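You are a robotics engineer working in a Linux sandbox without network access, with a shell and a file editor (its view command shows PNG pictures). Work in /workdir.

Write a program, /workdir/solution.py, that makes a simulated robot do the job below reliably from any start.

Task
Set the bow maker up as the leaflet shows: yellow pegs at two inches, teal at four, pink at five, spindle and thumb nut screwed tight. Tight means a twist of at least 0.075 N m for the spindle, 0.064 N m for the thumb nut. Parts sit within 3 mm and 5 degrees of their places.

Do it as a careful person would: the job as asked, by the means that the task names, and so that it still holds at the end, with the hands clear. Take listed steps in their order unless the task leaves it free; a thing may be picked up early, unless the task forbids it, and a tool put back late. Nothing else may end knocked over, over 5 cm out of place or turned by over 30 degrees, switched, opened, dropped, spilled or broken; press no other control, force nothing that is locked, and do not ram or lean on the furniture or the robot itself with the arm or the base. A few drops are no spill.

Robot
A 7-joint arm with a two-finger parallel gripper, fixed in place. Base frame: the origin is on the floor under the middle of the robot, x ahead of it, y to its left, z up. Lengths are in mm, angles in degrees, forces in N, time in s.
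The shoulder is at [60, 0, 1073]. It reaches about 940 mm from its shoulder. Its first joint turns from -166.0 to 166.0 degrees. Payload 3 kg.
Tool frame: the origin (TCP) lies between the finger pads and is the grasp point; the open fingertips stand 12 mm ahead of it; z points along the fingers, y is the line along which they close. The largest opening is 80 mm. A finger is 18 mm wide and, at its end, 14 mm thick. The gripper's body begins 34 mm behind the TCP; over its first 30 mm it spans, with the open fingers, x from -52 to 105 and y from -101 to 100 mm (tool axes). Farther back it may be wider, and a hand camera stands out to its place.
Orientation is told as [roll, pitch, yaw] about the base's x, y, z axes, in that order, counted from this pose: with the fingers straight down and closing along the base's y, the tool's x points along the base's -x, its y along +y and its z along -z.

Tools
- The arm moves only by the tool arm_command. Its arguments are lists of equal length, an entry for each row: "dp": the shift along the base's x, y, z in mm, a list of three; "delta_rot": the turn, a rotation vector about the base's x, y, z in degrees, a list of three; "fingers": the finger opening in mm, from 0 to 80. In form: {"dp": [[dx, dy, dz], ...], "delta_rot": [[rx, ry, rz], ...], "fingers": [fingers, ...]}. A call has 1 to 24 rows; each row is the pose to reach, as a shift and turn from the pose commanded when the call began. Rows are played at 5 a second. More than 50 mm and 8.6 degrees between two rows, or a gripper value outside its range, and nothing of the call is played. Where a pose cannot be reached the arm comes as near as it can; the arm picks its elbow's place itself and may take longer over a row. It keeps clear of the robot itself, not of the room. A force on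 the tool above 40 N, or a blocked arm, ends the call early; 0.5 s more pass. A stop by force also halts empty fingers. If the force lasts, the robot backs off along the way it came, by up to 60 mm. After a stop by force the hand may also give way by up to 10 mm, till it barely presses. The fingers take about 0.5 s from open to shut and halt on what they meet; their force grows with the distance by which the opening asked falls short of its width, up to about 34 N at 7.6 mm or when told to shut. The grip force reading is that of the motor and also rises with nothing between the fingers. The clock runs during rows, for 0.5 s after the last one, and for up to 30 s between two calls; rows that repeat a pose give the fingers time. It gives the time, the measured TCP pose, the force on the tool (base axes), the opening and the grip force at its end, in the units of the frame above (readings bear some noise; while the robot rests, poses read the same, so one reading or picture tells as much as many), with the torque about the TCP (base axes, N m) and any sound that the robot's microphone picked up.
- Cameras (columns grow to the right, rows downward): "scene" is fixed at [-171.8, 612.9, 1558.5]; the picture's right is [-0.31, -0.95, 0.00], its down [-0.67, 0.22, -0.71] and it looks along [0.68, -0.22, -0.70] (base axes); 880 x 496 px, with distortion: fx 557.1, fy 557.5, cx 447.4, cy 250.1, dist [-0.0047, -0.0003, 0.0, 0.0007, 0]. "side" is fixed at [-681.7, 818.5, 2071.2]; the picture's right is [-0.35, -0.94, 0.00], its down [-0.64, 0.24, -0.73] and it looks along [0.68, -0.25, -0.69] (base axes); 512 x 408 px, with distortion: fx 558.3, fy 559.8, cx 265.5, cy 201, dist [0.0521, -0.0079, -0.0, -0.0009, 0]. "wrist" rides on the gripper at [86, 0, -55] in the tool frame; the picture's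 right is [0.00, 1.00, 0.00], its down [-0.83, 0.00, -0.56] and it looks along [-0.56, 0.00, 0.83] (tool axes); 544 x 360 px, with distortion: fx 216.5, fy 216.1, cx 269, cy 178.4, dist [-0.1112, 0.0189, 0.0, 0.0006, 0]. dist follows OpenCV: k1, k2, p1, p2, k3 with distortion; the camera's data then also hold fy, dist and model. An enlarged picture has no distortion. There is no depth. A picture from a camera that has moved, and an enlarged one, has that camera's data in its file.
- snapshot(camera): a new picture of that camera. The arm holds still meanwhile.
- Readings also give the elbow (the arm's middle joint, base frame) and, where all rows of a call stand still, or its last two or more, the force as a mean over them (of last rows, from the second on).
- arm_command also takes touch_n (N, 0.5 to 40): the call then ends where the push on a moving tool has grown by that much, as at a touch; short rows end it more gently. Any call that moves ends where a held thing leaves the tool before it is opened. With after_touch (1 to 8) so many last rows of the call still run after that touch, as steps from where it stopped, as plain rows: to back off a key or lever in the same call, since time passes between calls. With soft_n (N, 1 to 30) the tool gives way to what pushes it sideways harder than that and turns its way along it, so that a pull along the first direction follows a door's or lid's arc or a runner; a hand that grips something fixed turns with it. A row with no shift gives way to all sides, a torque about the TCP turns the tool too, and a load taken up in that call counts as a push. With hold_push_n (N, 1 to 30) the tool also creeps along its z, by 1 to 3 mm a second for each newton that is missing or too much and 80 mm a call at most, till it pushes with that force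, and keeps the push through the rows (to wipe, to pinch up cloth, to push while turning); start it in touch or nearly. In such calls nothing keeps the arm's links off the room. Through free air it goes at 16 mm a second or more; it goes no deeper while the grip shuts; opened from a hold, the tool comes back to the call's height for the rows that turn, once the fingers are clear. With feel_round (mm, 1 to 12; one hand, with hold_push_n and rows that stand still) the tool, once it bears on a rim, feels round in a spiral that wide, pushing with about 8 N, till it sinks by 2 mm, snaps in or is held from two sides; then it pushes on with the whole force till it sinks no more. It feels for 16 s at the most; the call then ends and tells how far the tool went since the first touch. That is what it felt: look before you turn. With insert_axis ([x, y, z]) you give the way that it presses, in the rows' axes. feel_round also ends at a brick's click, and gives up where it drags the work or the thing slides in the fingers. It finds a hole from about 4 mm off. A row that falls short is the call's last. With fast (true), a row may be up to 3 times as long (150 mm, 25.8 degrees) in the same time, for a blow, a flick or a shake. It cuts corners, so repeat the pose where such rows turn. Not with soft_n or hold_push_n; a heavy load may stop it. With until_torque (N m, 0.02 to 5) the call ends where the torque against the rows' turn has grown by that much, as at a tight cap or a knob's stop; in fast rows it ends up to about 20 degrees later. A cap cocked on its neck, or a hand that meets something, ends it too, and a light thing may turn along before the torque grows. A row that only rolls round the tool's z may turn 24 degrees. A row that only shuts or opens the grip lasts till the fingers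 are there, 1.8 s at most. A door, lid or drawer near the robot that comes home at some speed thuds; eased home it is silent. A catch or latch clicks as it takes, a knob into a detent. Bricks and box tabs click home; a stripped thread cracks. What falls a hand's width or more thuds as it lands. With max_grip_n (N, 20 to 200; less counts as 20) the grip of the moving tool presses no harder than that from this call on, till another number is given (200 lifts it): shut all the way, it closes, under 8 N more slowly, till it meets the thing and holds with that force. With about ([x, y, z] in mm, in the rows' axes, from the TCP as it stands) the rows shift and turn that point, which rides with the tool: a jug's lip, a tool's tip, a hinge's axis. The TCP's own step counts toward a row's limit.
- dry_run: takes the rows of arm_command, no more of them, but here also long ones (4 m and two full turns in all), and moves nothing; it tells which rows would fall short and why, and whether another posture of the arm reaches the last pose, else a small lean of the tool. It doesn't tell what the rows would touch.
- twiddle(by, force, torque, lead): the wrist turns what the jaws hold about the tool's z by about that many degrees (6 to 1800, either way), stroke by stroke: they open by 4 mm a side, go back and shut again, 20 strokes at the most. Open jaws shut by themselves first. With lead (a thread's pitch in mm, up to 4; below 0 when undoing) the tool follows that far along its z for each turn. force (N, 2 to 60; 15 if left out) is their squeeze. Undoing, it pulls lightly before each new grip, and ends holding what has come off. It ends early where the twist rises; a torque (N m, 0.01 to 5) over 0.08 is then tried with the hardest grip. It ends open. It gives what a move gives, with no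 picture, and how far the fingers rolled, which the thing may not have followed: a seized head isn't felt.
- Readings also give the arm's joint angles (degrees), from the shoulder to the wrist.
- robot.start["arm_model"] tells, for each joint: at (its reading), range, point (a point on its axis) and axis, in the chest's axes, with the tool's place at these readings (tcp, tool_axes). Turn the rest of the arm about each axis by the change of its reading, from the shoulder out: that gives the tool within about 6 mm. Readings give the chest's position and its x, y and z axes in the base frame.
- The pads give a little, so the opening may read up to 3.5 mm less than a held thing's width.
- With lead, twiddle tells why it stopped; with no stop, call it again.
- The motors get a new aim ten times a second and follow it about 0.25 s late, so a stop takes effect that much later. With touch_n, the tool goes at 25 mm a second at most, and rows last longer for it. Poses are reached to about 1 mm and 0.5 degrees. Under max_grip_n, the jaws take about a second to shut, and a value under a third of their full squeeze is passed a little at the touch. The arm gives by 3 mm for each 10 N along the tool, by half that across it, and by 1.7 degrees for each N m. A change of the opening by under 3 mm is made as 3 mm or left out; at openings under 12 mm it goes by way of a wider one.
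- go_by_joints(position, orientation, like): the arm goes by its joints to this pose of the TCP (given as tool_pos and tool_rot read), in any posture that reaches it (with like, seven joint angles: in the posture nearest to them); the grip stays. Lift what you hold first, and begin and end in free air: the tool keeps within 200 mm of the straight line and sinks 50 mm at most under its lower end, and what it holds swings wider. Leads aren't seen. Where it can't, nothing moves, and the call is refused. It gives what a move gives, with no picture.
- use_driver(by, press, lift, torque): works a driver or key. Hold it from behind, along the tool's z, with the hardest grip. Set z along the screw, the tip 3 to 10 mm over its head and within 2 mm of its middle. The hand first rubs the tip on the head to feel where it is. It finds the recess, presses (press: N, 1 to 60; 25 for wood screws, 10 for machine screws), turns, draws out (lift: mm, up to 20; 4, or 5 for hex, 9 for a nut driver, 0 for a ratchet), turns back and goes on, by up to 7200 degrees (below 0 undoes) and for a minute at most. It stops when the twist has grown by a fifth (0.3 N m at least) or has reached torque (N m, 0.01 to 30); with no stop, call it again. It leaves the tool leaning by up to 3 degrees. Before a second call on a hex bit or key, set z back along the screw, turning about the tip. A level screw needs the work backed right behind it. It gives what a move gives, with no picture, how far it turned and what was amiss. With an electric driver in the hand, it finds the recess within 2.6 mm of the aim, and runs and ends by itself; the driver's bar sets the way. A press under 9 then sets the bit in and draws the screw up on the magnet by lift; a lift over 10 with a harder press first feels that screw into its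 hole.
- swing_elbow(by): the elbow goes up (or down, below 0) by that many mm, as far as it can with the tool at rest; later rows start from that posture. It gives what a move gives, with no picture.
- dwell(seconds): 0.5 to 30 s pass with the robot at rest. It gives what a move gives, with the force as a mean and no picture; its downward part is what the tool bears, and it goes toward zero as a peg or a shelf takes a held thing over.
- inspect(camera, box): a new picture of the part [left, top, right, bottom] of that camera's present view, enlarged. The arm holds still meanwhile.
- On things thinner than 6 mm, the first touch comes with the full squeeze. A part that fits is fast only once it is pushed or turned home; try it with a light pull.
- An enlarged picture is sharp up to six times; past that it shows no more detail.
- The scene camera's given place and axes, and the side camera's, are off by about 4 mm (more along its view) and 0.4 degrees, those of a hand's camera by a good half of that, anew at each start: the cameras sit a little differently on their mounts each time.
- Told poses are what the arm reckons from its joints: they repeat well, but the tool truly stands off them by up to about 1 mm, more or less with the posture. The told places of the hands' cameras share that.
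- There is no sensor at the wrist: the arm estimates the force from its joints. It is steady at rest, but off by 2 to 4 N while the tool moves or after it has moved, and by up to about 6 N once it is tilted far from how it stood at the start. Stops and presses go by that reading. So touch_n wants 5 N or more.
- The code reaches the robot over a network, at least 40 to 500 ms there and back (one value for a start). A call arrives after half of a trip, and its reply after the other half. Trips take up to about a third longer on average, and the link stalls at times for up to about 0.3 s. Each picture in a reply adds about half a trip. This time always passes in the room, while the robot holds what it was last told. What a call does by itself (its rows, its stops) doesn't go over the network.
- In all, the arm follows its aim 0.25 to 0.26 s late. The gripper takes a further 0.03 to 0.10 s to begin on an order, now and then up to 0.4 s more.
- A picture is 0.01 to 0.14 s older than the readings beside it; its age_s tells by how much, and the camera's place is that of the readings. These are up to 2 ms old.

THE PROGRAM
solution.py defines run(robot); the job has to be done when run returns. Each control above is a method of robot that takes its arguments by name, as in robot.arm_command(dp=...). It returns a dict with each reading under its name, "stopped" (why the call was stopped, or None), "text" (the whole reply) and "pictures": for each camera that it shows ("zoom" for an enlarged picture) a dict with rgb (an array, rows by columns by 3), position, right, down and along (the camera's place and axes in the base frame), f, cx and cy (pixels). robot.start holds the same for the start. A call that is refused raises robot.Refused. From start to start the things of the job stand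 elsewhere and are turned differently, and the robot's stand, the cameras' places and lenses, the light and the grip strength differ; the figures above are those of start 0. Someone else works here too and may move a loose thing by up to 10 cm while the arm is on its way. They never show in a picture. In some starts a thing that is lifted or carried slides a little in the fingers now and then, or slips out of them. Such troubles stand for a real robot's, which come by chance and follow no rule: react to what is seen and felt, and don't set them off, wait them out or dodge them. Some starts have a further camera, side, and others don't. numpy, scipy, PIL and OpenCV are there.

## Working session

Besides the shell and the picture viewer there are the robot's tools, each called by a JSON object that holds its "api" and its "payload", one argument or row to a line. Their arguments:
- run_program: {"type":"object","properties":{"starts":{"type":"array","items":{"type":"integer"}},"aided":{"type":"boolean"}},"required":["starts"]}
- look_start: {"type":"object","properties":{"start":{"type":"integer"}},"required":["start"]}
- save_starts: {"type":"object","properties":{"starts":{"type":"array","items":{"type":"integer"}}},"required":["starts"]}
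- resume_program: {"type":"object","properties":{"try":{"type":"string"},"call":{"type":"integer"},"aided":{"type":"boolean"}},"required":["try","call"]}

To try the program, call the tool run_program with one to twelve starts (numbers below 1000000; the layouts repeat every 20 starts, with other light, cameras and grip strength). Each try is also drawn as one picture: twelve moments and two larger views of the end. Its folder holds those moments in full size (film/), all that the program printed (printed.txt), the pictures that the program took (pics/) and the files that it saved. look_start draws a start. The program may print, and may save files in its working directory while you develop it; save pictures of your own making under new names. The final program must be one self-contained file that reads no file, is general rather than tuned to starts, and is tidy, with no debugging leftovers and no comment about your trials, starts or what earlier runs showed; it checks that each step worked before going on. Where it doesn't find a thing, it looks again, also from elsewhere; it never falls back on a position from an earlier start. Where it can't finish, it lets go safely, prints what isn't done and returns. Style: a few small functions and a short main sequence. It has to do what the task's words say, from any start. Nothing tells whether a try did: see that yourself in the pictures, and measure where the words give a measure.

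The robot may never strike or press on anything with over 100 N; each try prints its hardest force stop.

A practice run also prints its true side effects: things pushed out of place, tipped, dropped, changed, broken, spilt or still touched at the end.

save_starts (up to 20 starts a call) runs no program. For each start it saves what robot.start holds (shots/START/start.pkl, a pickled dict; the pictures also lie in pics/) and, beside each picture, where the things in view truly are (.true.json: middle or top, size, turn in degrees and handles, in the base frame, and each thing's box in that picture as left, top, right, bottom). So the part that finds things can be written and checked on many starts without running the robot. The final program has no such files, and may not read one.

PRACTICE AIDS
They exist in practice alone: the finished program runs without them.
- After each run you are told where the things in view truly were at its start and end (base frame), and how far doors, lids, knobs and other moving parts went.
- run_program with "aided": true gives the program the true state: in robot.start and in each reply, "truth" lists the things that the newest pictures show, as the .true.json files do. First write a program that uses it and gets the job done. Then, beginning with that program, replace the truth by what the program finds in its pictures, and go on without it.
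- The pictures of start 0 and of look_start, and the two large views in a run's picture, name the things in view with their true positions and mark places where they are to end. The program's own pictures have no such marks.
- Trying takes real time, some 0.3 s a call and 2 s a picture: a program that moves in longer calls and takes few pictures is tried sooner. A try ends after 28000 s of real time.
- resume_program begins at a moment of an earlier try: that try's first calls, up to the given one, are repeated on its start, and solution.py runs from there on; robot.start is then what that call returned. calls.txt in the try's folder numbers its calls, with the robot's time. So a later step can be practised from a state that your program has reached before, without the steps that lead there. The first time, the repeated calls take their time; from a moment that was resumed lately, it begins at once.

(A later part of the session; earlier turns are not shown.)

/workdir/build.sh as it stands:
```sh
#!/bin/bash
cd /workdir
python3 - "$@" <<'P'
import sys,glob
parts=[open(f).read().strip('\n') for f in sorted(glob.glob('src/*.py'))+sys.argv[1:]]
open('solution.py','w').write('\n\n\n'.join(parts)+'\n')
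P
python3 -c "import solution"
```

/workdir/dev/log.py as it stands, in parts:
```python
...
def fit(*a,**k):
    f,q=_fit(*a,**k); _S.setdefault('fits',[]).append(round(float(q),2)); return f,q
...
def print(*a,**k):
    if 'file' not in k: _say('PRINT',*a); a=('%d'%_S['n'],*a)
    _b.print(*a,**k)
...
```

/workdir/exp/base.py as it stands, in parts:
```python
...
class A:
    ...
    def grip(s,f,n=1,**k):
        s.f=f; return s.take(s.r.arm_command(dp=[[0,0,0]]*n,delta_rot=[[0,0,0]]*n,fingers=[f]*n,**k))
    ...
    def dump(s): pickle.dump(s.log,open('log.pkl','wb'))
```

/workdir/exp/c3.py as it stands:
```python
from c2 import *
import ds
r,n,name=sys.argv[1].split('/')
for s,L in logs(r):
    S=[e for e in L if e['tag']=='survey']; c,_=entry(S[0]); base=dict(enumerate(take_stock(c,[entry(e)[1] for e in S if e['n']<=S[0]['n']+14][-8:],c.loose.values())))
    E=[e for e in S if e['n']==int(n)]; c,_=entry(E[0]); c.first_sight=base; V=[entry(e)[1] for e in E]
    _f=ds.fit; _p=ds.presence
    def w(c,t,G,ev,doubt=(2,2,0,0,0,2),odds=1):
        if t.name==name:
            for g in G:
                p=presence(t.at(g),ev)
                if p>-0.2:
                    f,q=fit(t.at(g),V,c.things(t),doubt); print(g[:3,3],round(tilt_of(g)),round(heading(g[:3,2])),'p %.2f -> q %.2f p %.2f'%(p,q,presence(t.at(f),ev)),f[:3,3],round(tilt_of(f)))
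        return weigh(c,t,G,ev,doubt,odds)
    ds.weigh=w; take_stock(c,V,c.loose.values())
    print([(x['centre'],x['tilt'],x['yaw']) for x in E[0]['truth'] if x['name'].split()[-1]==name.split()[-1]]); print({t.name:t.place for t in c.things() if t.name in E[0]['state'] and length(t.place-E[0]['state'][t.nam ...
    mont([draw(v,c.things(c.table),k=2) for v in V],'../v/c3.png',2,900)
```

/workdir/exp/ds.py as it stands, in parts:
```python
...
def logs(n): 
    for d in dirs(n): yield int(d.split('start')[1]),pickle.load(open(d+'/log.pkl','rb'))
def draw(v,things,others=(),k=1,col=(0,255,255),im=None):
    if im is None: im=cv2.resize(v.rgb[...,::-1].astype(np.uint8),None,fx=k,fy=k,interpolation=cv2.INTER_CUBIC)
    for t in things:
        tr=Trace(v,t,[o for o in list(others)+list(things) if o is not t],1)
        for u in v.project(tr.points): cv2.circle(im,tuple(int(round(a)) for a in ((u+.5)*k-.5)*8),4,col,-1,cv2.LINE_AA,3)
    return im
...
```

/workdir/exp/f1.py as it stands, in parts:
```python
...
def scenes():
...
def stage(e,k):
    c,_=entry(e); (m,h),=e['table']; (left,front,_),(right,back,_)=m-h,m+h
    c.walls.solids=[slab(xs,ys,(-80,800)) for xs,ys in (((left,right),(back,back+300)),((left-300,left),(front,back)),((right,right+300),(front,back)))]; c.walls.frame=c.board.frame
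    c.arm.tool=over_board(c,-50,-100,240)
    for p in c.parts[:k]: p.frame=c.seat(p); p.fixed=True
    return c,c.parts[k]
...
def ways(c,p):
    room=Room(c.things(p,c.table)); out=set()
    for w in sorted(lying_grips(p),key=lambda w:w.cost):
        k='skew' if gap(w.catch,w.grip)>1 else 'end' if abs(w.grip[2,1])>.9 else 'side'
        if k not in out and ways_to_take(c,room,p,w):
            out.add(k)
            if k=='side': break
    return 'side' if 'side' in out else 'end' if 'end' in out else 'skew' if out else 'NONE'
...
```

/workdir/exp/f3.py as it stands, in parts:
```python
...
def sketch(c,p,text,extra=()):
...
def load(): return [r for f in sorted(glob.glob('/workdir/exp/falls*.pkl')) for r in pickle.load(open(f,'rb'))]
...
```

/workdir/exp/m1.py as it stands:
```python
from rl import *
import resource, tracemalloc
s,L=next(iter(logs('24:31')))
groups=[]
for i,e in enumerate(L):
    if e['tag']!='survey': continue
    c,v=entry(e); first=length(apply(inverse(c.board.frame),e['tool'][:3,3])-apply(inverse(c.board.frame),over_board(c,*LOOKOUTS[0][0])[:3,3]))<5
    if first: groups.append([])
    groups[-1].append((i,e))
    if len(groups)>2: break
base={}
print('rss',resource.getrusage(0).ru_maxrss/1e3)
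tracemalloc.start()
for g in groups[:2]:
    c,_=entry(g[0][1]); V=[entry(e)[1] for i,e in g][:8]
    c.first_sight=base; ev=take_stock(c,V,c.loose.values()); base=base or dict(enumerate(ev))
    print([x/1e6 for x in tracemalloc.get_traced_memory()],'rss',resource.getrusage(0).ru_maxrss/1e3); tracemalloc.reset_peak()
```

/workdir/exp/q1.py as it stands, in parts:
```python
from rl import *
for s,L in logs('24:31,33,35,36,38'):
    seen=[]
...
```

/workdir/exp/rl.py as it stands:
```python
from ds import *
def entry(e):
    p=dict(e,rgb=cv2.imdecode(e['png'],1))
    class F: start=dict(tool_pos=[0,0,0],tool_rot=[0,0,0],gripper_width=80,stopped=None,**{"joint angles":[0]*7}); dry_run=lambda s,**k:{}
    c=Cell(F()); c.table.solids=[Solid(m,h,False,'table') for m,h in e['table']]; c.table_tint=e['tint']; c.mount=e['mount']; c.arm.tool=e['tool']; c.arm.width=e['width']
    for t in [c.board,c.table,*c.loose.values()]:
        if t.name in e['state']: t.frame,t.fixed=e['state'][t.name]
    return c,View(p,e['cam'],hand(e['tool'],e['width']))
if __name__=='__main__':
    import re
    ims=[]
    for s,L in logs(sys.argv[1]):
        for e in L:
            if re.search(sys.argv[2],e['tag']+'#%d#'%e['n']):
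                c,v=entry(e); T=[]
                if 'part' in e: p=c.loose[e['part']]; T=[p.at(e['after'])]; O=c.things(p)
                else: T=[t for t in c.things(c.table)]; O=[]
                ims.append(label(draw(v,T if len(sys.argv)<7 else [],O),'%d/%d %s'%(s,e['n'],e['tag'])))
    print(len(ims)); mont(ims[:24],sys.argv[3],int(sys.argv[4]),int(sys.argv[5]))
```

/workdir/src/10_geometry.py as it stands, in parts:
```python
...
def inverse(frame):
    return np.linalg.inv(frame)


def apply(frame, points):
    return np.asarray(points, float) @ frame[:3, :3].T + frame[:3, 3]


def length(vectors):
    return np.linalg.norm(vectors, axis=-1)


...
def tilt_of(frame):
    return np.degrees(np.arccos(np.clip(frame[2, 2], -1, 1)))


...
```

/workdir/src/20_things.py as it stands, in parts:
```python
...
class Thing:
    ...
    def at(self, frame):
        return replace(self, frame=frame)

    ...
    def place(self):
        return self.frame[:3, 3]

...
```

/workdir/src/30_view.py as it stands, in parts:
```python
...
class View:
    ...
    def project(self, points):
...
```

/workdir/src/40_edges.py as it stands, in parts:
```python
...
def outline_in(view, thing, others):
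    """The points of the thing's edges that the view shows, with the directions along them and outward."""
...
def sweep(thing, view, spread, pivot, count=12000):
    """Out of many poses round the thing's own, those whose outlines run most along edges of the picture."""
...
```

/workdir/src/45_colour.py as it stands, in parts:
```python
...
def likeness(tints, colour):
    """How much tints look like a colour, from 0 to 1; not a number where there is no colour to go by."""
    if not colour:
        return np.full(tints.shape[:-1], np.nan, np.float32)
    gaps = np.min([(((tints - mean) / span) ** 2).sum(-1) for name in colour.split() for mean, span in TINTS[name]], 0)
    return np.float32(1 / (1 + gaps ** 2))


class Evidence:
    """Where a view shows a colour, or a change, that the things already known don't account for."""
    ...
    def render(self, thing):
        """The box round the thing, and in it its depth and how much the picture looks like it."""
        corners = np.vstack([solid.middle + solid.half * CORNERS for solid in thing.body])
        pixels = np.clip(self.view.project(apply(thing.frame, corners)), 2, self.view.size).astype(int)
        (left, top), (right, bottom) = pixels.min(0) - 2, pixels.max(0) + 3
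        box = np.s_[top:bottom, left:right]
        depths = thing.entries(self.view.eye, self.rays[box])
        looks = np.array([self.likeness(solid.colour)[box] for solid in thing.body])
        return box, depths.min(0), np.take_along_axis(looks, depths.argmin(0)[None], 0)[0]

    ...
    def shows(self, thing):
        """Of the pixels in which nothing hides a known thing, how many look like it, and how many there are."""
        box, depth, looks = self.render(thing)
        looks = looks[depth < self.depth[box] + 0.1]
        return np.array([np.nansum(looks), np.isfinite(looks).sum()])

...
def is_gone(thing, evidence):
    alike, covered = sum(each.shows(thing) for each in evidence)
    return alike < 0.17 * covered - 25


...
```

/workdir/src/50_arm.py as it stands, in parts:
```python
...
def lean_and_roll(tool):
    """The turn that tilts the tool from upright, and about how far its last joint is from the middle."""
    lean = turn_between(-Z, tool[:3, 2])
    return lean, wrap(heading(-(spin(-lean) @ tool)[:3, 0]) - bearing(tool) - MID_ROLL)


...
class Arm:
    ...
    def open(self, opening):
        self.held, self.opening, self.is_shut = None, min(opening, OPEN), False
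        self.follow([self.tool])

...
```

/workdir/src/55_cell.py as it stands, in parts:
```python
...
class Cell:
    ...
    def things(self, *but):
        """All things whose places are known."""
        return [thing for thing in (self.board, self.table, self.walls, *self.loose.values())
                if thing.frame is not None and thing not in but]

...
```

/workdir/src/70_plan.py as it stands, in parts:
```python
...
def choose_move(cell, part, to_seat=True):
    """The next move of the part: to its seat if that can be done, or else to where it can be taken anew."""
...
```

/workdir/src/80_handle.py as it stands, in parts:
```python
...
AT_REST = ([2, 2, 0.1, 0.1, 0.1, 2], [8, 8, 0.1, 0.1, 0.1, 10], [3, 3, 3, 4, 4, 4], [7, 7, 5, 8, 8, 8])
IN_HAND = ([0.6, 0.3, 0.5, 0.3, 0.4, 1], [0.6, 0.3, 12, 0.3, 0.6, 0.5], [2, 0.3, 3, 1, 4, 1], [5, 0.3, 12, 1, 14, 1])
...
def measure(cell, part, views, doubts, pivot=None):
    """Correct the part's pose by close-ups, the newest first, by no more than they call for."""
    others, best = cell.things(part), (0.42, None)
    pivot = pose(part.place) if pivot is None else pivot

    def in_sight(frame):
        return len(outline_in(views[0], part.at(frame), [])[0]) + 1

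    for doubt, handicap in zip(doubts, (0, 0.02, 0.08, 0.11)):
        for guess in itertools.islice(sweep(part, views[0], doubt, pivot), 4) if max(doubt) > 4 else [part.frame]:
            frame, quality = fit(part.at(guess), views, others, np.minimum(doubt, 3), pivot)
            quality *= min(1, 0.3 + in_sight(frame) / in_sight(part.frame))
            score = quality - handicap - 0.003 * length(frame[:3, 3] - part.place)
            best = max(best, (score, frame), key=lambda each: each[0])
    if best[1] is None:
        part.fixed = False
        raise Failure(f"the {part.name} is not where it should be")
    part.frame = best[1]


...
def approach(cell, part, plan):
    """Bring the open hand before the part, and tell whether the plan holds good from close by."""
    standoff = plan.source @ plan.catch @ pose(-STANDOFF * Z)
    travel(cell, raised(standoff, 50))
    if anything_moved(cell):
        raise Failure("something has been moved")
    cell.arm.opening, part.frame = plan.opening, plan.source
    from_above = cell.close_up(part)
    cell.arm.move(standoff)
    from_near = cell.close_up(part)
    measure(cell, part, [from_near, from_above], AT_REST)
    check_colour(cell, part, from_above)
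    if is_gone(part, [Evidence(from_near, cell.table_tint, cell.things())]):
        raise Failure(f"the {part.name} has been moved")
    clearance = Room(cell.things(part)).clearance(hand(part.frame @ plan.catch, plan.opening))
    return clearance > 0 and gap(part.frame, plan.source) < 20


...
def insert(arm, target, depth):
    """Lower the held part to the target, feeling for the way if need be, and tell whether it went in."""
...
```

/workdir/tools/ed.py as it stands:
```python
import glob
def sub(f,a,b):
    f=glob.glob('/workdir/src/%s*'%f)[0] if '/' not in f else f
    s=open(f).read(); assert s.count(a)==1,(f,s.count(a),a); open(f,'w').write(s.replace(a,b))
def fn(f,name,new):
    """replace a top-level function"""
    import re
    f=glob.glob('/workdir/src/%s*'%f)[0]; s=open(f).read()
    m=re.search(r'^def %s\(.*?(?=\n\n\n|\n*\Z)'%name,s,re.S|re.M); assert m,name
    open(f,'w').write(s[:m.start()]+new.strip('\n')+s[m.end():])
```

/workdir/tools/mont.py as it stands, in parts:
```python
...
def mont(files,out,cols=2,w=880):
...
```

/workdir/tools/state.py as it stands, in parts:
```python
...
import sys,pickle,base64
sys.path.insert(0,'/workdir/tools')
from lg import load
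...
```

```bash
cd /workdir/exp; sed -i 's/base=base or dict(enumerate(ev))/base=base or [(x.view,x.tints,x.depth) for x in ev]/; s/base={}/base=[]/' c2.py m1.py c3.py; cat > q4.py <<'E'
from rl import *
R={}
for r in ('21','24:31,33,35,36,38'):
  for s,L in logs(r):
    for i,e in enumerate(L[:-1]):
        if e.get('kind')=='rest' and L[i+1].get('kind')=='rest' and L[i+1]['n']==e['n']:
            c,v=entry(e); t=c.loose[e['part']]; t.frame=L[i+1]['after']; a,n=Evidence(v,c.table_tint,c.things()).shows(t)
            R.setdefault(t.name.replace('left ','').replace('right ','').replace('far ','').replace('near ',''),[]).append((round(float(a/n),2),s,e['n']))
for k in sorted(R): r=sorted(R[k]); print(k,len(r),'med',r[len(r)//2][0],r[:4])
E
cat > q5.py <<'E'
from rl import *
E=[]
for r in ('21','24:31,33,35,36,38'):
  for s,L in logs(r):
    for i,e in enumerate(L):
        if e.get('kind')=='hand' and e['truth']:
            c,v=entry(e); p=c.loose[e['part']]
            err=lambda F:min(length(apply(F,[0,0,29.5*(p.name=='spindle')])-x['centre']) for x in e['truth'] if x['name'].split()[-1]==p.name.split()[-1])
            try: measure(c,p,[v],IN_HAND,c.arm.tool); new=err(p.frame)
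            except Failure: new=99
            old=err(e['after']); E.append((old,new))
            if abs(new-old)>.5 or new>3.5: print(s,e['n'],p.name,round(old,1),round(new,1),flush=True)
print(len(E),np.median(E,0))
E
(time python3 q4.py) > /tmp/q4.txt 2>&1 & time python3 q5.py; wait; cat /tmp/q4.txt
```

```text
2 308 far dowel 1.2 0.6
2 455 left yellow peg 1.5 0.3
2 485 right yellow peg 1.7 0.4
2 516 left teal peg 1.8 0.7
2 549 right teal peg 1.4 0.7
3 337 near dowel 1.8 0.9
3 368 left yellow peg 1.5 0.5
3 397 right yellow peg 1.1 0.1
3 428 left teal peg 1.4 0.6
3 458 right teal peg 2.0 1.1
3 491 left pink peg 0.6 1.5
3 521 right pink peg 1.7 0.8
5 437 left yellow peg 2.3 1.1
5 527 right teal peg 1.4 0.8
5 588 right pink peg 0.4 1.1
6 496 left yellow peg 1.7 1.2
6 650 right pink peg 1.4 2.0
7 371 left yellow peg 1.8 0.6
7 400 right yellow peg 1.4 0.4
7 431 left teal peg 1.9 1.3
7 460 right teal peg 1.8 0.9
7 519 right pink peg 1.5 0.3
8 371 left yellow peg 1.5 0.4
8 401 right yellow peg 1.8 0.7
8 462 right teal peg 1.5 0.7
9 645 left pink peg 1.4 0.7
10 382 left yellow peg 1.2 0.6
10 412 right yellow peg 1.3 0.4
10 443 left teal peg 0.8 1.5
10 533 right pink peg 0.3 1.2
31 814 ribbon guide 6.3 14.2
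31 818 ribbon guide 5.8 5.8
31 947 near dowel 16.9 16.9
31 1364 right pink peg 4.4 4.4
35 493 ribbon guide 6.8 16.6
35 497 ribbon guide 7.1 7.2
36 1127 right pink peg 29.1 99
36 1133 right pink peg 29.1 99
232 [1.28 1.15]
/workdir/exp/q4.py:8: RuntimeWarning: invalid value encountered in scalar divide
  R.setdefault(t.name.replace('left ','').replace('right ','').replace('far ','').replace('near ',''),[]).append((round(float(a/n),2),s,e['n']))
cork washer 17 med 0.23 [(0.09, 36, 403), (0.11, 5, 134), (0.11, 31, 286), (0.11, 36, 317)]
dowel 32 med 0.82 [(0.32, 35, 738), (0.48, 33, 772), (0.49, 38, 777), (0.73, 38, 734)]
pink peg 40 med 0.77 [(0.35, 36, 1079), (0.39, 36, 1118), (0.45, 31, 1352), (0.49, 10, 492)]
reel 19 med 0.75 [(0.38, 33, 352), (0.56, 33, 392), (0.58, 31, 363), (0.68, 2, 165)]
ribbon guide 22 med 0.76 [(0.39, 38, 569), (0.64, 36, 631), (0.69, 35, 482), (0.71, 35, 439)]
spindle 55 med 0.56 [(0.37, 36, 275), (0.38, 5, 92), (0.41, 31, 151), (0.42, 6, 139)]
teal peg 40 med 0.81 [(0.62, 33, 1157), (0.63, 35, 1090), (0.68, 10, 431), (0.69, 10, 464)]
thumb nut 24 med 0.45 [(0.05, 31, 518), (0.05, 31, 565), (0.05, 31, 612), (0.06, 31, 693)]
wooden disc 17 med 0.43 [(0.01, 33, 470), (0.18, 36, 466), (0.27, 5, 195), (0.3, 10, 203)]
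yellow peg 40 med 0.75 [(0.44, 38, 1068), (0.56, 7, 360), (0.59, 38, 1098), (0.6, 38, 1140)]

real	2m48.962s
user	2m44.451s
sys	0m2.574s
real	2m44.097s
user	2m36.977s
sys	0m6.026s
```

```bash
cd /workdir/exp; cat > q6.py <<'E'
from rl import *
ims=[]
for s,L in logs('24:31,35'):
    for i,e in enumerate(L):
        if e.get('kind')=='hand' and (s,e['n']) in ((31,814),(35,493),(31,947),(31,1364)):
            c,v=entry(e); p=c.loose[e['part']]; x=min((x for x in e['truth'] if x['name'].split()[-1]==p.name.split()[-1]),key=lambda x:length(p.place-x['centre'])); print(x['centre'],x['tilt'],p.place,tilt_of(p.frame))
            H=[]
            for doubt in IN_HAND:
                for g in itertools.islice(sweep(p, v, doubt, c.arm.tool), 4) if max(doubt) > 4 else [p.frame]:
                    f,q=fit(p.at(g),[v],c.things(p),np.minimum(doubt,3),c.arm.tool); H.append((round(q,2),len(outline_in(v,p.at(f),[])[0]),round(length(f[:3,3]-x['centre']),1),f))
            print([tuple(map(float,h[:3])) for h in H])
            ims+=[draw(v,[p.at(h[3])]) for h in (H[0],min(H,key=lambda h:h[2]))]
mont(ims,'../v/a.png',4,400)
E
python3 q6.py
```

```text
[432.0, 417.0, 817.0] 1 [432.93 416.9  817.08] 0.21113246802964503
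[(0.73, 278.0, 0.7), (0.72, 278.0, 0.8), (0.23, 278.0, 29.8), (0.33, 30.0, 23.3), (0.61, 278.0, 2.0), (0.73, 278.0, 0.7), (0.66, 30.0, 19.1), (0.69, 30.0, 15.3), (0.96, 47.0, 6.3), (0.89, 200.0, 14.2)]
[542.0, 301.0, 830.0] 0 [542.01 300.91 830.21] 0.10460699824217988
[(0.62, 135.0, 0.6), (0.59, 134.0, 1.1), (0.71, 135.0, 16.9), (0.5, 135.0, 30.4), (0.61, 135.0, 7.0), (0.61, 135.0, 0.7), (0.66, 135.0, 4.7), (0.67, 117.0, 1.5), (0.6, 135.0, 1.2), (0.66, 133.0, 26.3)]
[640.0, 218.0, 802.0] 179 [640.25 218.17 806.54] 0.1551597026392064
[(0.94, 123.0, 4.4), (0.96, 121.0, 4.5), (0.51, 132.0, 26.3), (0.5, 132.0, 23.5), (0.64, 126.0, 2.9), (0.97, 122.0, 3.8), (0.97, 122.0, 2.1), (0.93, 38.0, 6.2), (0.97, 122.0, 3.7), (0.92, 38.0, 1.9)]
[540.0, 450.0, 818.0] 1 [538.52 451.35 816.32] 0.4574907380859368
[(0.73, 278.0, 2.2), (0.73, 278.0, 1.4), (0.34, 278.0, 29.3), (0.35, 278.0, 28.0), (0.55, 278.0, 3.2), (0.73, 278.0, 1.7), (0.99, 57.0, 7.4), (1.0, 51.0, 6.8), (0.94, 200.0, 16.6), (0.79, 30.0, 9.6)]
```

View /workdir/v/a.png

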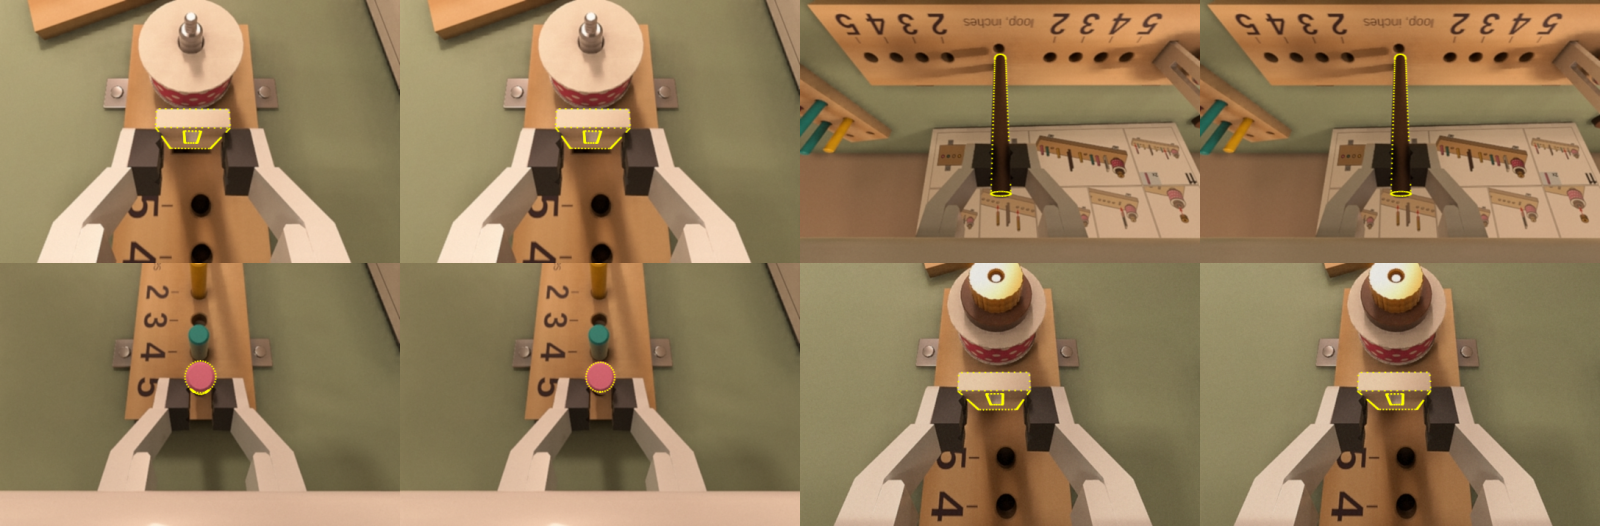

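```bash
cd /workdir/exp; cat > q7.py <<'E'
from rl import *
A=[]
for r in sys.argv[2:]:
  for s,L in logs(r):
    for i,e in enumerate(L):
        if e.get('kind')=='hand' and e['truth']:
            c,v=entry(e); p=c.loose[e['part']]
            err=lambda F:min([length(apply(F,[0,0,29.5*(p.name=='spindle')])-x['centre']) for x in e['truth'] if x['name'].split()[-1]==p.name.split()[-1]]+[99])
            cells=lambda f:len(np.unique(v.project(outline_in(v,p.at(f),[])[0])//4,axis=0))+1
            H=[]
            for k,doubt in enumerate(IN_HAND):
                for g in itertools.islice(sweep(p, v, doubt, c.arm.tool), 4) if max(doubt) > 4 else [p.frame]:
                    f,q=fit(p.at(g),[v],c.things(p),np.minimum(doubt,3),c.arm.tool); H.append((k,q,cells(f)/cells(p.frame),length(f[:3,3]-p.place),f[2,3]-p.place[2],err(f)))
            A.append((r[:2],s,e['n'],p.name,err(p.frame),np.array(H)))
pickle.dump(A,open(sys.argv[1],'wb'))
E
ls ../runs/02[02]*/log.pkl | wc -l; python3 q7.py h1.pkl 21 20 & python3 q7.py h2.pkl 24:31,33,35,36,38 22; wait
cat > q8.py <<'E'
import pickle,numpy as np
A=pickle.load(open('h1.pkl','rb'))+pickle.load(open('h2.pkl','rb')); print(len(A))
def pick(H,a,b,up): return (H[:,1]*np.minimum(1,b+H[:,2])-np.array([0,.02,.08,.11])[H[:,0].astype(int)]-a*H[:,3]-up*np.maximum(0,H[:,4])).argmax()
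for r,s,n,name,e0,H in A:
    i=pick(H,.003,.15,0); j=H[:,5].argmin()
    if e0>3 or H[i,5]>3: print(r,s,n,name,'prior %.1f'%e0,'q0 %.2f'%H[0,1],'pick',H[i].round(2).tolist(),'best',H[j,[1,5]].round(2).tolist())
for a,b,up in ((.003,1,0),(.003,.3,0),(.003,.15,0),(.005,.15,0),(.003,.15,.004),(.003,.1,.004),(.003,0,.004)):
    E=np.array([H[pick(H,a,b,up),5] for *_,H in A]); print(a,b,up,(E>2.5).sum(),(E>4).sum(),np.median(E).round(2))
E
python3 q8.py
```

```text
8
349
21 2 545 right teal peg prior 16.6 q0 0.49 pick [1.0, 0.89, 0.85, 16.95, -16.84, 1.34] best [0.86, 0.37]
21 6 391 ribbon guide prior 10.3 q0 0.59 pick [1.0, 0.87, 0.96, 9.13, -9.11, 1.38] best [0.85, 0.81]
21 6 650 right pink peg prior 10.0 q0 0.59 pick [1.0, 0.88, 0.9, 8.65, -8.55, 2.01] best [0.88, 2.01]
21 9 600 right teal peg prior 23.7 q0 0.60 pick [1.0, 0.91, 0.83, 23.6, -23.52, 2.1] best [0.88, 1.86]
21 9 641 left pink peg prior 6.7 q0 0.67 pick [1.0, 0.84, 0.98, 5.54, -5.54, 1.13] best [0.84, 1.13]
20 4 449 far dowel prior 8.6 q0 0.65 pick [1.0, 0.88, 0.96, 8.46, -8.44, 0.33] best [0.88, 0.33]
24 31 818 ribbon guide prior 5.8 q0 0.96 pick [0.0, 0.96, 1.0, 0.1, 0.04, 5.78] best [0.7, 1.45]
24 31 947 near dowel prior 0.2 q0 0.62 pick [1.0, 0.71, 1.02, 16.72, 16.23, 16.94] best [0.62, 0.61]
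24 31 1364 right pink peg prior 4.6 q0 0.94 pick [0.0, 0.94, 0.93, 0.49, -0.19, 4.4] best [0.92, 1.94]
24 35 497 ribbon guide prior 7.0 q0 1.00 pick [0.0, 1.0, 0.91, 0.2, -0.14, 7.15] best [0.7, 2.09]
24 35 933 right yellow peg prior 4.4 q0 0.70 pick [3.0, 0.9, 1.04, 5.5, 5.25, 1.36] best [0.9, 1.36]
24 36 1014 left pink peg prior 2.2 q0 0.83 pick [1.0, 0.86, 1.03, 1.45, -0.5, 3.13] best [0.81, 1.83]
24 36 1127 right pink peg prior 29.1 q0 0.17 pick [2.0, 0.48, 1.24, 10.35, 1.44, 26.28] best [0.27, 17.08]
24 36 1133 right pink peg prior 29.1 q0 0.20 pick [1.0, 0.45, 1.56, 28.58, 16.88, 17.54] best [0.36, 10.84]
24 38 1231 left teal peg prior 12.3 q0 0.48 pick [3.0, 0.96, 0.95, 9.99, 2.16, 3.03] best [0.78, 0.96]
22 12 232 ribbon guide prior 12.6 q0 0.40 pick [3.0, 0.91, 0.97, 13.0, 11.65, 0.55] best [0.91, 0.55]
22 12 527 left teal peg prior 5.7 q0 0.61 pick [1.0, 0.87, 1.05, 5.43, 5.39, 1.46] best [0.88, 1.14]
22 12 792 right pink peg prior 8.5 q0 0.48 pick [1.0, 0.78, 0.98, 7.94, -7.92, 1.58] best [0.78, 1.58]
22 14 521 left teal peg prior 9.4 q0 0.60 pick [3.0, 0.9, 0.9, 8.2, 2.16, 1.53] best [0.9, 1.53]
22 15 228 near dowel prior 19.4 q0 0.56 pick [1.0, 0.91, 1.07, 18.07, 18.04, 2.02] best [0.92, 1.73]
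22 17 735 right teal peg prior 16.6 q0 0.55 pick [1.0, 0.94, 1.09, 15.26, 15.21, 1.47] best [0.94, 0.75]
22 19 263 cork washer prior 4.9 q0 0.62 pick [1.0, 0.67, 1.04, 2.62, 2.36, 2.31] best [0.68, 0.61]
22 19 784 left teal peg prior 3.3 q0 0.85 pick [1.0, 0.91, 1.04, 1.63, -1.08, 1.79] best [0.88, 0.77]
22 19 867 right teal peg prior 10.5 q0 0.61 pick [1.0, 0.87, 0.94, 10.39, -10.37, 0.26] best [0.87, 0.26]
0.003 1 0 15 8 1.13
0.003 0.3 0 13 6 1.13
0.003 0.15 0 12 6 1.13
0.005 0.15 0 12 5 1.13
0.003 0.15 0.004 13 5 1.13
0.003 0.1 0.004 13 5 1.13
0.003 0 0.004 14 5 1.13
```

```bash
cd /workdir && cat > /tmp/e.py <<'E'
import sys; sys.path.insert(0,'/workdir/tools')
from ed import *
sub('80','return len(outline_in(views[0], part.at(frame), [])[0]) + 1','''points = outline_in(views[0], part.at(frame), [])[0]
        return len(np.unique(views[0].project(points) // 4, axis=0)) + 1''')
sub('80','min(1, 0.3 + in_sight','min(1, 0.15 + in_sight')
sub('80','0.003 * length(frame[:3, 3] - part.place)','0.006 * length(frame[:3, 3] - part.place) / len(views)')
sub('80','''    if is_gone(part, [Evidence(from_near, cell.table_tint, cell.things())]):
''','''    if fit(part, [from_near], cell.things(part), AT_REST[0])[1] < 0.3:
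''')
E
python3 /tmp/e.py; grep -n -A24 '^def measure' src/80_handle.py; cd exp; cat > q4.py <<'E'
from rl import *
R={}
for r in ('21','24:31,33,35,36,38'):
  for s,L in logs(r):
    for i,e in enumerate(L[:-1]):
        if e.get('kind')=='rest' and L[i+1].get('kind')=='rest' and L[i+1]['n']==e['n']:
            c,v=entry(e); t=c.loose[e['part']]; t.frame=L[i+1]['after']; q=fit(t,[v],c.things(t),AT_REST[0])[1]
            R.setdefault(t.name.split()[-1],[]).append((round(float(q),2),s,e['n']))
for k in sorted(R): r=sorted(R[k]); print(k,len(r),'med',r[len(r)//2][0],r[:6])
E
python3 q4.py & python3 m1.py; wait
```

```text
12:def measure(cell, part, views, doubts, pivot=None):
13-    """Correct the part's pose by close-ups, the newest first, by no more than they call for."""
14-    others, best = cell.things(part), (0.42, None)
15-    pivot = pose(part.place) if pivot is None else pivot
16-
17-    def in_sight(frame):
18-        points = outline_in(views[0], part.at(frame), [])[0]
19-        return len(np.unique(views[0].project(points) // 4, axis=0)) + 1
20-
21-    for doubt, handicap in zip(doubts, (0, 0.02, 0.08, 0.11)):
22-        for guess in itertools.islice(sweep(part, views[0], doubt, pivot), 4) if max(doubt) > 4 else [part.frame]:
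23-            frame, quality = fit(part.at(guess), views, others, np.minimum(doubt, 3), pivot)
24-            quality *= min(1, 0.15 + in_sight(frame) / in_sight(part.frame))
25-            score = quality - handicap - 0.006 * length(frame[:3, 3] - part.place) / len(views)
26-            best = max(best, (score, frame), key=lambda each: each[0])
27-    if best[1] is None:
28-        part.fixed = False
29-        raise Failure(f"the {part.name} is not where it should be")
30-    part.frame = best[1]
31-
32-
33-def check_colour(cell, part, view):
34-    core = part.body[0]
35-    tints = tint_of(sample(view.rgb, view.project(apply(part.frame, [core.filling(80)])))) - cell.table_tint
36-    if core.colour in PEG_INCHES and core.colour != max(PEG_INCHES, key=lambda each: likeness(tints, each).mean()):
disc 17 med 0.94 [(0.01, 33, 470), (0.92, 35, 321), (0.93, 5, 195), (0.93, 7, 199), (0.93, 33, 424), (0.93, 33, 509)]
dowel 32 med 0.9 [(0.78, 38, 734), (0.8, 35, 766), (0.81, 35, 695), (0.85, 38, 777), (0.86, 5, 295), (0.86, 31, 937)]
guide 22 med 0.89 [(0.82, 2, 271), (0.84, 31, 869), (0.85, 31, 709), (0.85, 38, 711), (0.86, 8, 273), (0.87, 7, 271)]
nut 24 med 0.88 [(0.19, 31, 693), (0.24, 31, 565), (0.24, 31, 650), (0.25, 31, 612), (0.26, 31, 518), (0.86, 36, 590)]
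peg 120 med 0.92 [(0.0, 38, 1452), (0.75, 35, 878), (0.75, 35, 922), (0.84, 33, 1364), (0.84, 35, 829), (0.84, 38, 1318)]
reel 19 med 0.81 [(0.77, 31, 363), (0.79, 2, 165), (0.79, 8, 169), (0.79, 31, 315), (0.8, 38, 369), (0.8, 38, 415)]
spindle 55 med 0.7 [(0.55, 6, 116), (0.56, 35, 80), (0.58, 5, 69), (0.59, 31, 102), (0.59, 33, 167), (0.6, 9, 140)]
washer 17 med 0.81 [(0.77, 35, 259), (0.78, 2, 135), (0.78, 5, 134), (0.78, 31, 241), (0.78, 31, 286), (0.79, 9, 208)]
rss 164.584
[189.715874, 228.032955] rss 399.56
[238.349953, 407.541056] rss 580.16
```

```bash
cd /workdir && cat > /tmp/e.py <<'E'
import sys; sys.path.insert(0,'/workdir/tools')
from ed import *
sub('45','np.float32(1 / (1 + gaps ** 2))','np.float16(1 / (1 + gaps ** 2))')
sub('45','looks = np.array([self.likeness(solid.colour)[box] for solid in thing.body])','looks = np.float32([self.likeness(solid.colour)[box] for solid in thing.body])')
E
python3 /tmp/e.py; cd exp; cat f3.py; cat > g1.py <<'E'
from f1 import *
from f3 import sketch
def case(run,s,n,name):
    L=next(logs('%s:%d'%(run,s)))[1]; e=next(e for e in L if e['n']>=n and name in e['state']); c,_=stage(e,0); return c,c.loose[name]
CASES=[(24,36,880,'left teal peg'),(24,36,1213,'right pink peg'),(24,38,728,'ribbon guide'),(24,38,606,'ribbon guide'),(24,38,1546,'right teal peg')]
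if __name__=='__main__':
    ims=[]
    for k in CASES:
        try: c,p=case(*k)
        except StopIteration: print(k,'none'); continue
        out=[]
        for m in (6,0,-4): c.loose['leaflet'].margin=m; out.append(ways(c,p))
        print(k,apply(inverse(c.board.frame),p.place),out); ims.append(sketch(c,p))
    mont(ims,'../v/a.png',2,750)
E
python3 g1.py
```

```text
from f1 import *
def sketch(c,p,text,extra=()):
    im=np.full((300,300,3),255,np.uint8); B=inverse(c.board.frame); m=apply(B,p.place)
    px=lambda P:((apply(B,P)-m)[:,:2]*[.9,-.9]+150).astype(np.int32)
    for t in sorted(c.things(c.table,p),key=lambda t:isinstance(t,Part))+[p]+list(extra):
        for so in t.body[:1] if t.name=='leaflet' else t.body:
            h=cv2.convexHull(px(apply(t.frame,so.wire)))
            if t in extra: cv2.polylines(im,[h],True,(0,150,0)); continue
            cv2.fillConvexPoly(im,h,(0,0,255) if t is p else (200,80,0) if isinstance(t,Part) else (140,190,220) if so.colour=='wood' else (170,170,170))
    d=unit((SHOULDER-p.place)*[1,1,0]); a=px(np.array([p.place+120*d,p.place+150*d])); cv2.arrowedLine(im,tuple(map(int,a[0])),tuple(map(int,a[1])),(0,0,0),1,tipLength=.3)
    cv2.putText(im,text+' r%d'%length((p.place-SHOULDER)[:2]),(3,14),0,.45,(0,0,0),1); cv2.rectangle(im,(0,0),(299,299),(0,0,0)); return im
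def load(): return [r for f in sorted(glob.glob('/workdir/exp/falls*.pkl')) for r in pickle.load(open(f,'rb'))]
if __name__=='__main__':
    S=scenes(); ims=[]
    for i,r in enumerate(load()):
        if r['res']=='NONE' and len(ims)<42:
            c,p=stage(S[r['s']],r['k']); p.frame=r['F']; ims.append(sketch(c,p,'%d %s %s'%(i,r['name'],r['kind'])))
    mont(ims,'../v/f3.png',7,260)
(24, 36, 880, 'left teal peg') [132.47 153.3  -16.  ] ['NONE', 'NONE', 'skew']Traceback (most recent call last):
  File "/workdir/exp/g1.py", line 13, in <module>
    print(k,apply(inverse(c.board.frame),p.place),out); ims.append(sketch(c,p))
                                                                   ~~~~~~^^^^^
TypeError: sketch() missing 1 required positional argument: 'text'
```

```bash
cd /workdir/exp; sed -i "s/sketch(c,p))/sketch(c,p,p.name))/; s/'..\/v\/a.png',2,750/'..\/v\/a.png',5,300/" g1.py; python3 g1.py; python3 rl.py 24:36 'survey#1202#' ../v/b.png 2 760
```

```text
(24, 36, 880, 'left teal peg') [132.47 153.3  -16.  ] ['NONE', 'NONE', 'skew']
(24, 36, 1213, 'right pink peg') none
(24, 38, 728, 'ribbon guide') [-286.91   33.34  -20.31] ['NONE', 'NONE', 'NONE']
(24, 38, 606, 'ribbon guide') [-315.05  -94.6   -19.  ] ['NONE', 'NONE', 'NONE']
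(24, 38, 1546, 'right teal peg') [105.9   44.74 -11.26] ['NONE', 'NONE', 'NONE']
4
```

View /workdir/v/a.png

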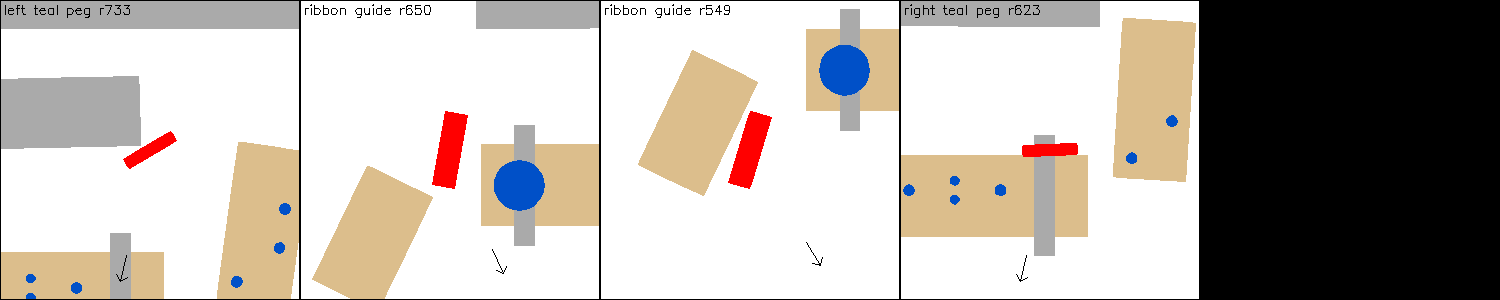

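View /workdir/v/b.png

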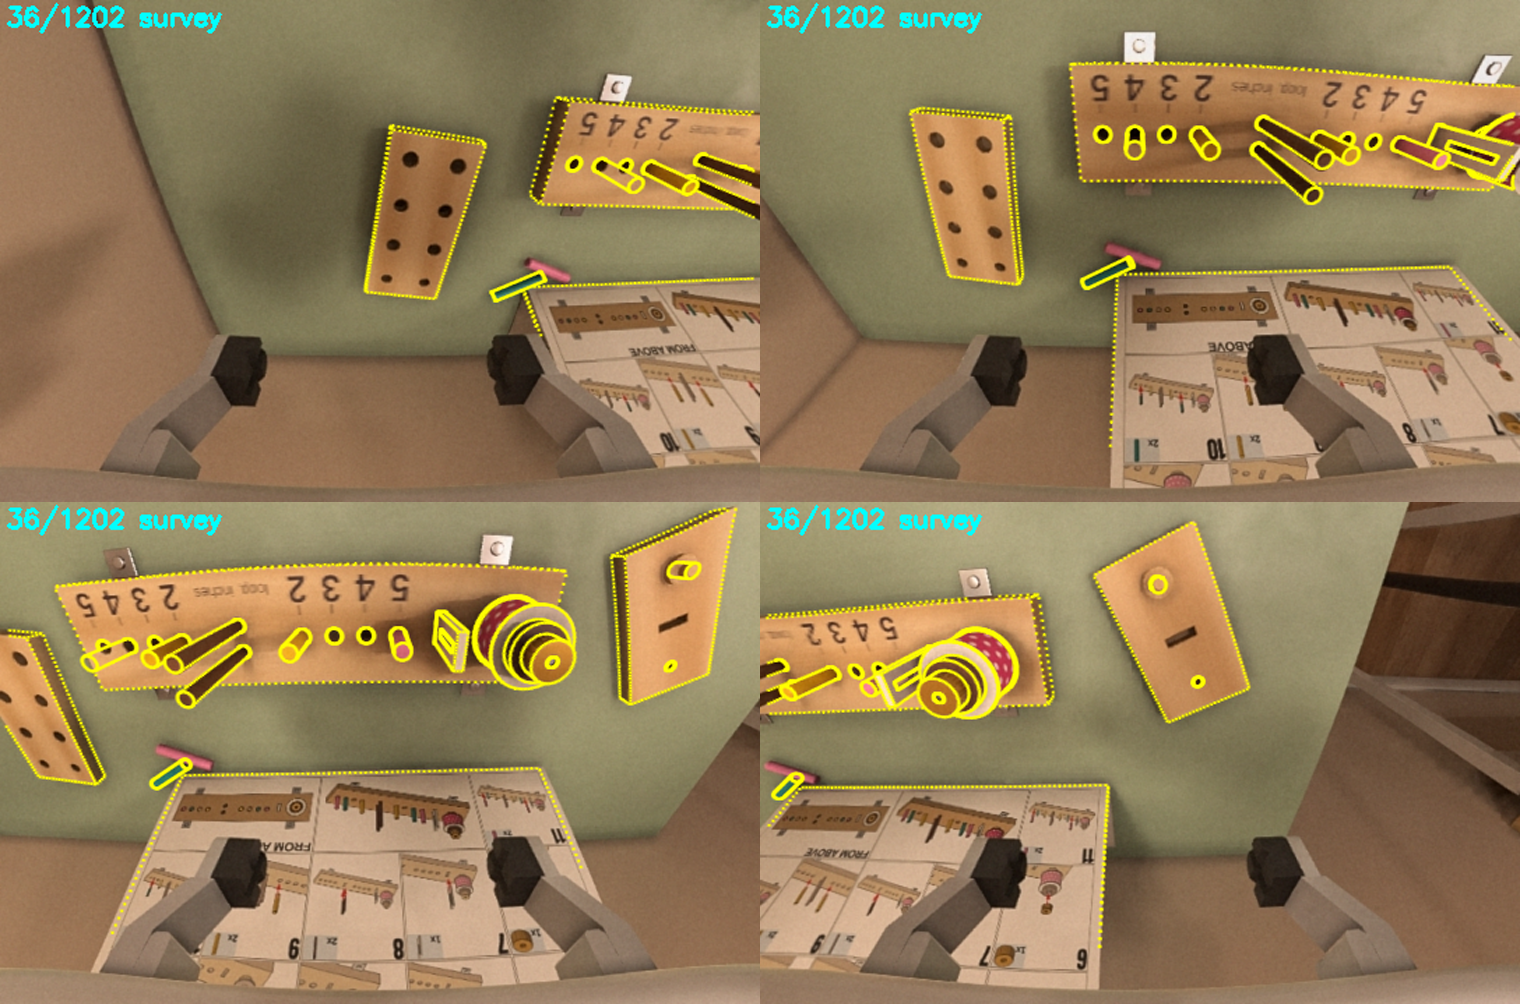

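```bash
cd /workdir && ./build.sh dev/log.py && python3 -m pyflakes solution.py 2>&1 | head; python3 -c "import solution" && timeout 560 python3 exp/t9.py 12:0,7 3.5; rm -rf bak/src_025; cp -r src bak/src_025
```

```text
python3.13: No module named pyflakesTraceback (most recent call last):
  File "/workdir/exp/t9.py", line 8, in <module>
    for s,L in logs(sys.argv[1]):
               ~~~~^^^^^^^^^^^^^
  File "/workdir/exp/ds.py", line 11, in logs
    for d in dirs(n): yield int(d.split('start')[1]),pickle.load(open(d+'/log.pkl','rb'))
                                                                 ~~~~^^^^^^^^^^^^^^^^^^^
FileNotFoundError: [Errno 2] No such file or directory: '/workdir/runs/012_start0/log.pkl'
```

```bash
cd /workdir && ls -d runs/012* | tr '\n' ' '; cat > exp/g2.py <<'E'
from f1 import *
for s,e in sorted(scenes().items()):
    c,p=stage(e,1); t=time.time(); pl=choose_move(c,p); f=lambda T:'%d/%d'%(length(lean_and_roll(T)[0]),lean_and_roll(T)[1])
    print(s,pl.final,'%.1f'%pl.cost,pl.grip[2,3],f(pl.source@pl.grip),f(pl.target@pl.grip),end=' | ')
E
cd exp; python3 g2.py
```

```text
runs/012_start1 runs/012_start10 runs/012_start12 runs/012_start14 runs/012_start15 runs/012_start16 runs/012_start18 runs/012_start2 runs/012_start3 runs/012_start5 runs/012_start6 runs/012_start8 0 True 4.2 9.5 0/113 0/-42 | 2 True 3.9 9.5 0/82 0/-26 | 3 True 4.5 9.5 0/116 0/-30 | 4 True 3.8 9.5 0/77 0/-32 | 5 True 4.0 9.5 0/99 0/78 | 6 True 3.9 9.5 0/85 0/-38 | 7 True 3.6 9.5 0/54 0/-31 | 8 True 3.6 9.5 0/57 0/-29 | 9 True 3.8 9.5 0/72 0/-28 | 10 True 3.9 9.5 0/85 0/-17 | 12 True 4.0 9.5 0/98 0/-2 | 13 True 4.0 9.5 0/98 0/-37 | 14 True 3.8 9.5 0/54 0/34 | 15 True 4.2 9.5 0/111 0/-17 | 17 True 3.9 9.5 0/69 0/-33 | 19 True 3.5 9.5 0/46 0/-27 | 
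```

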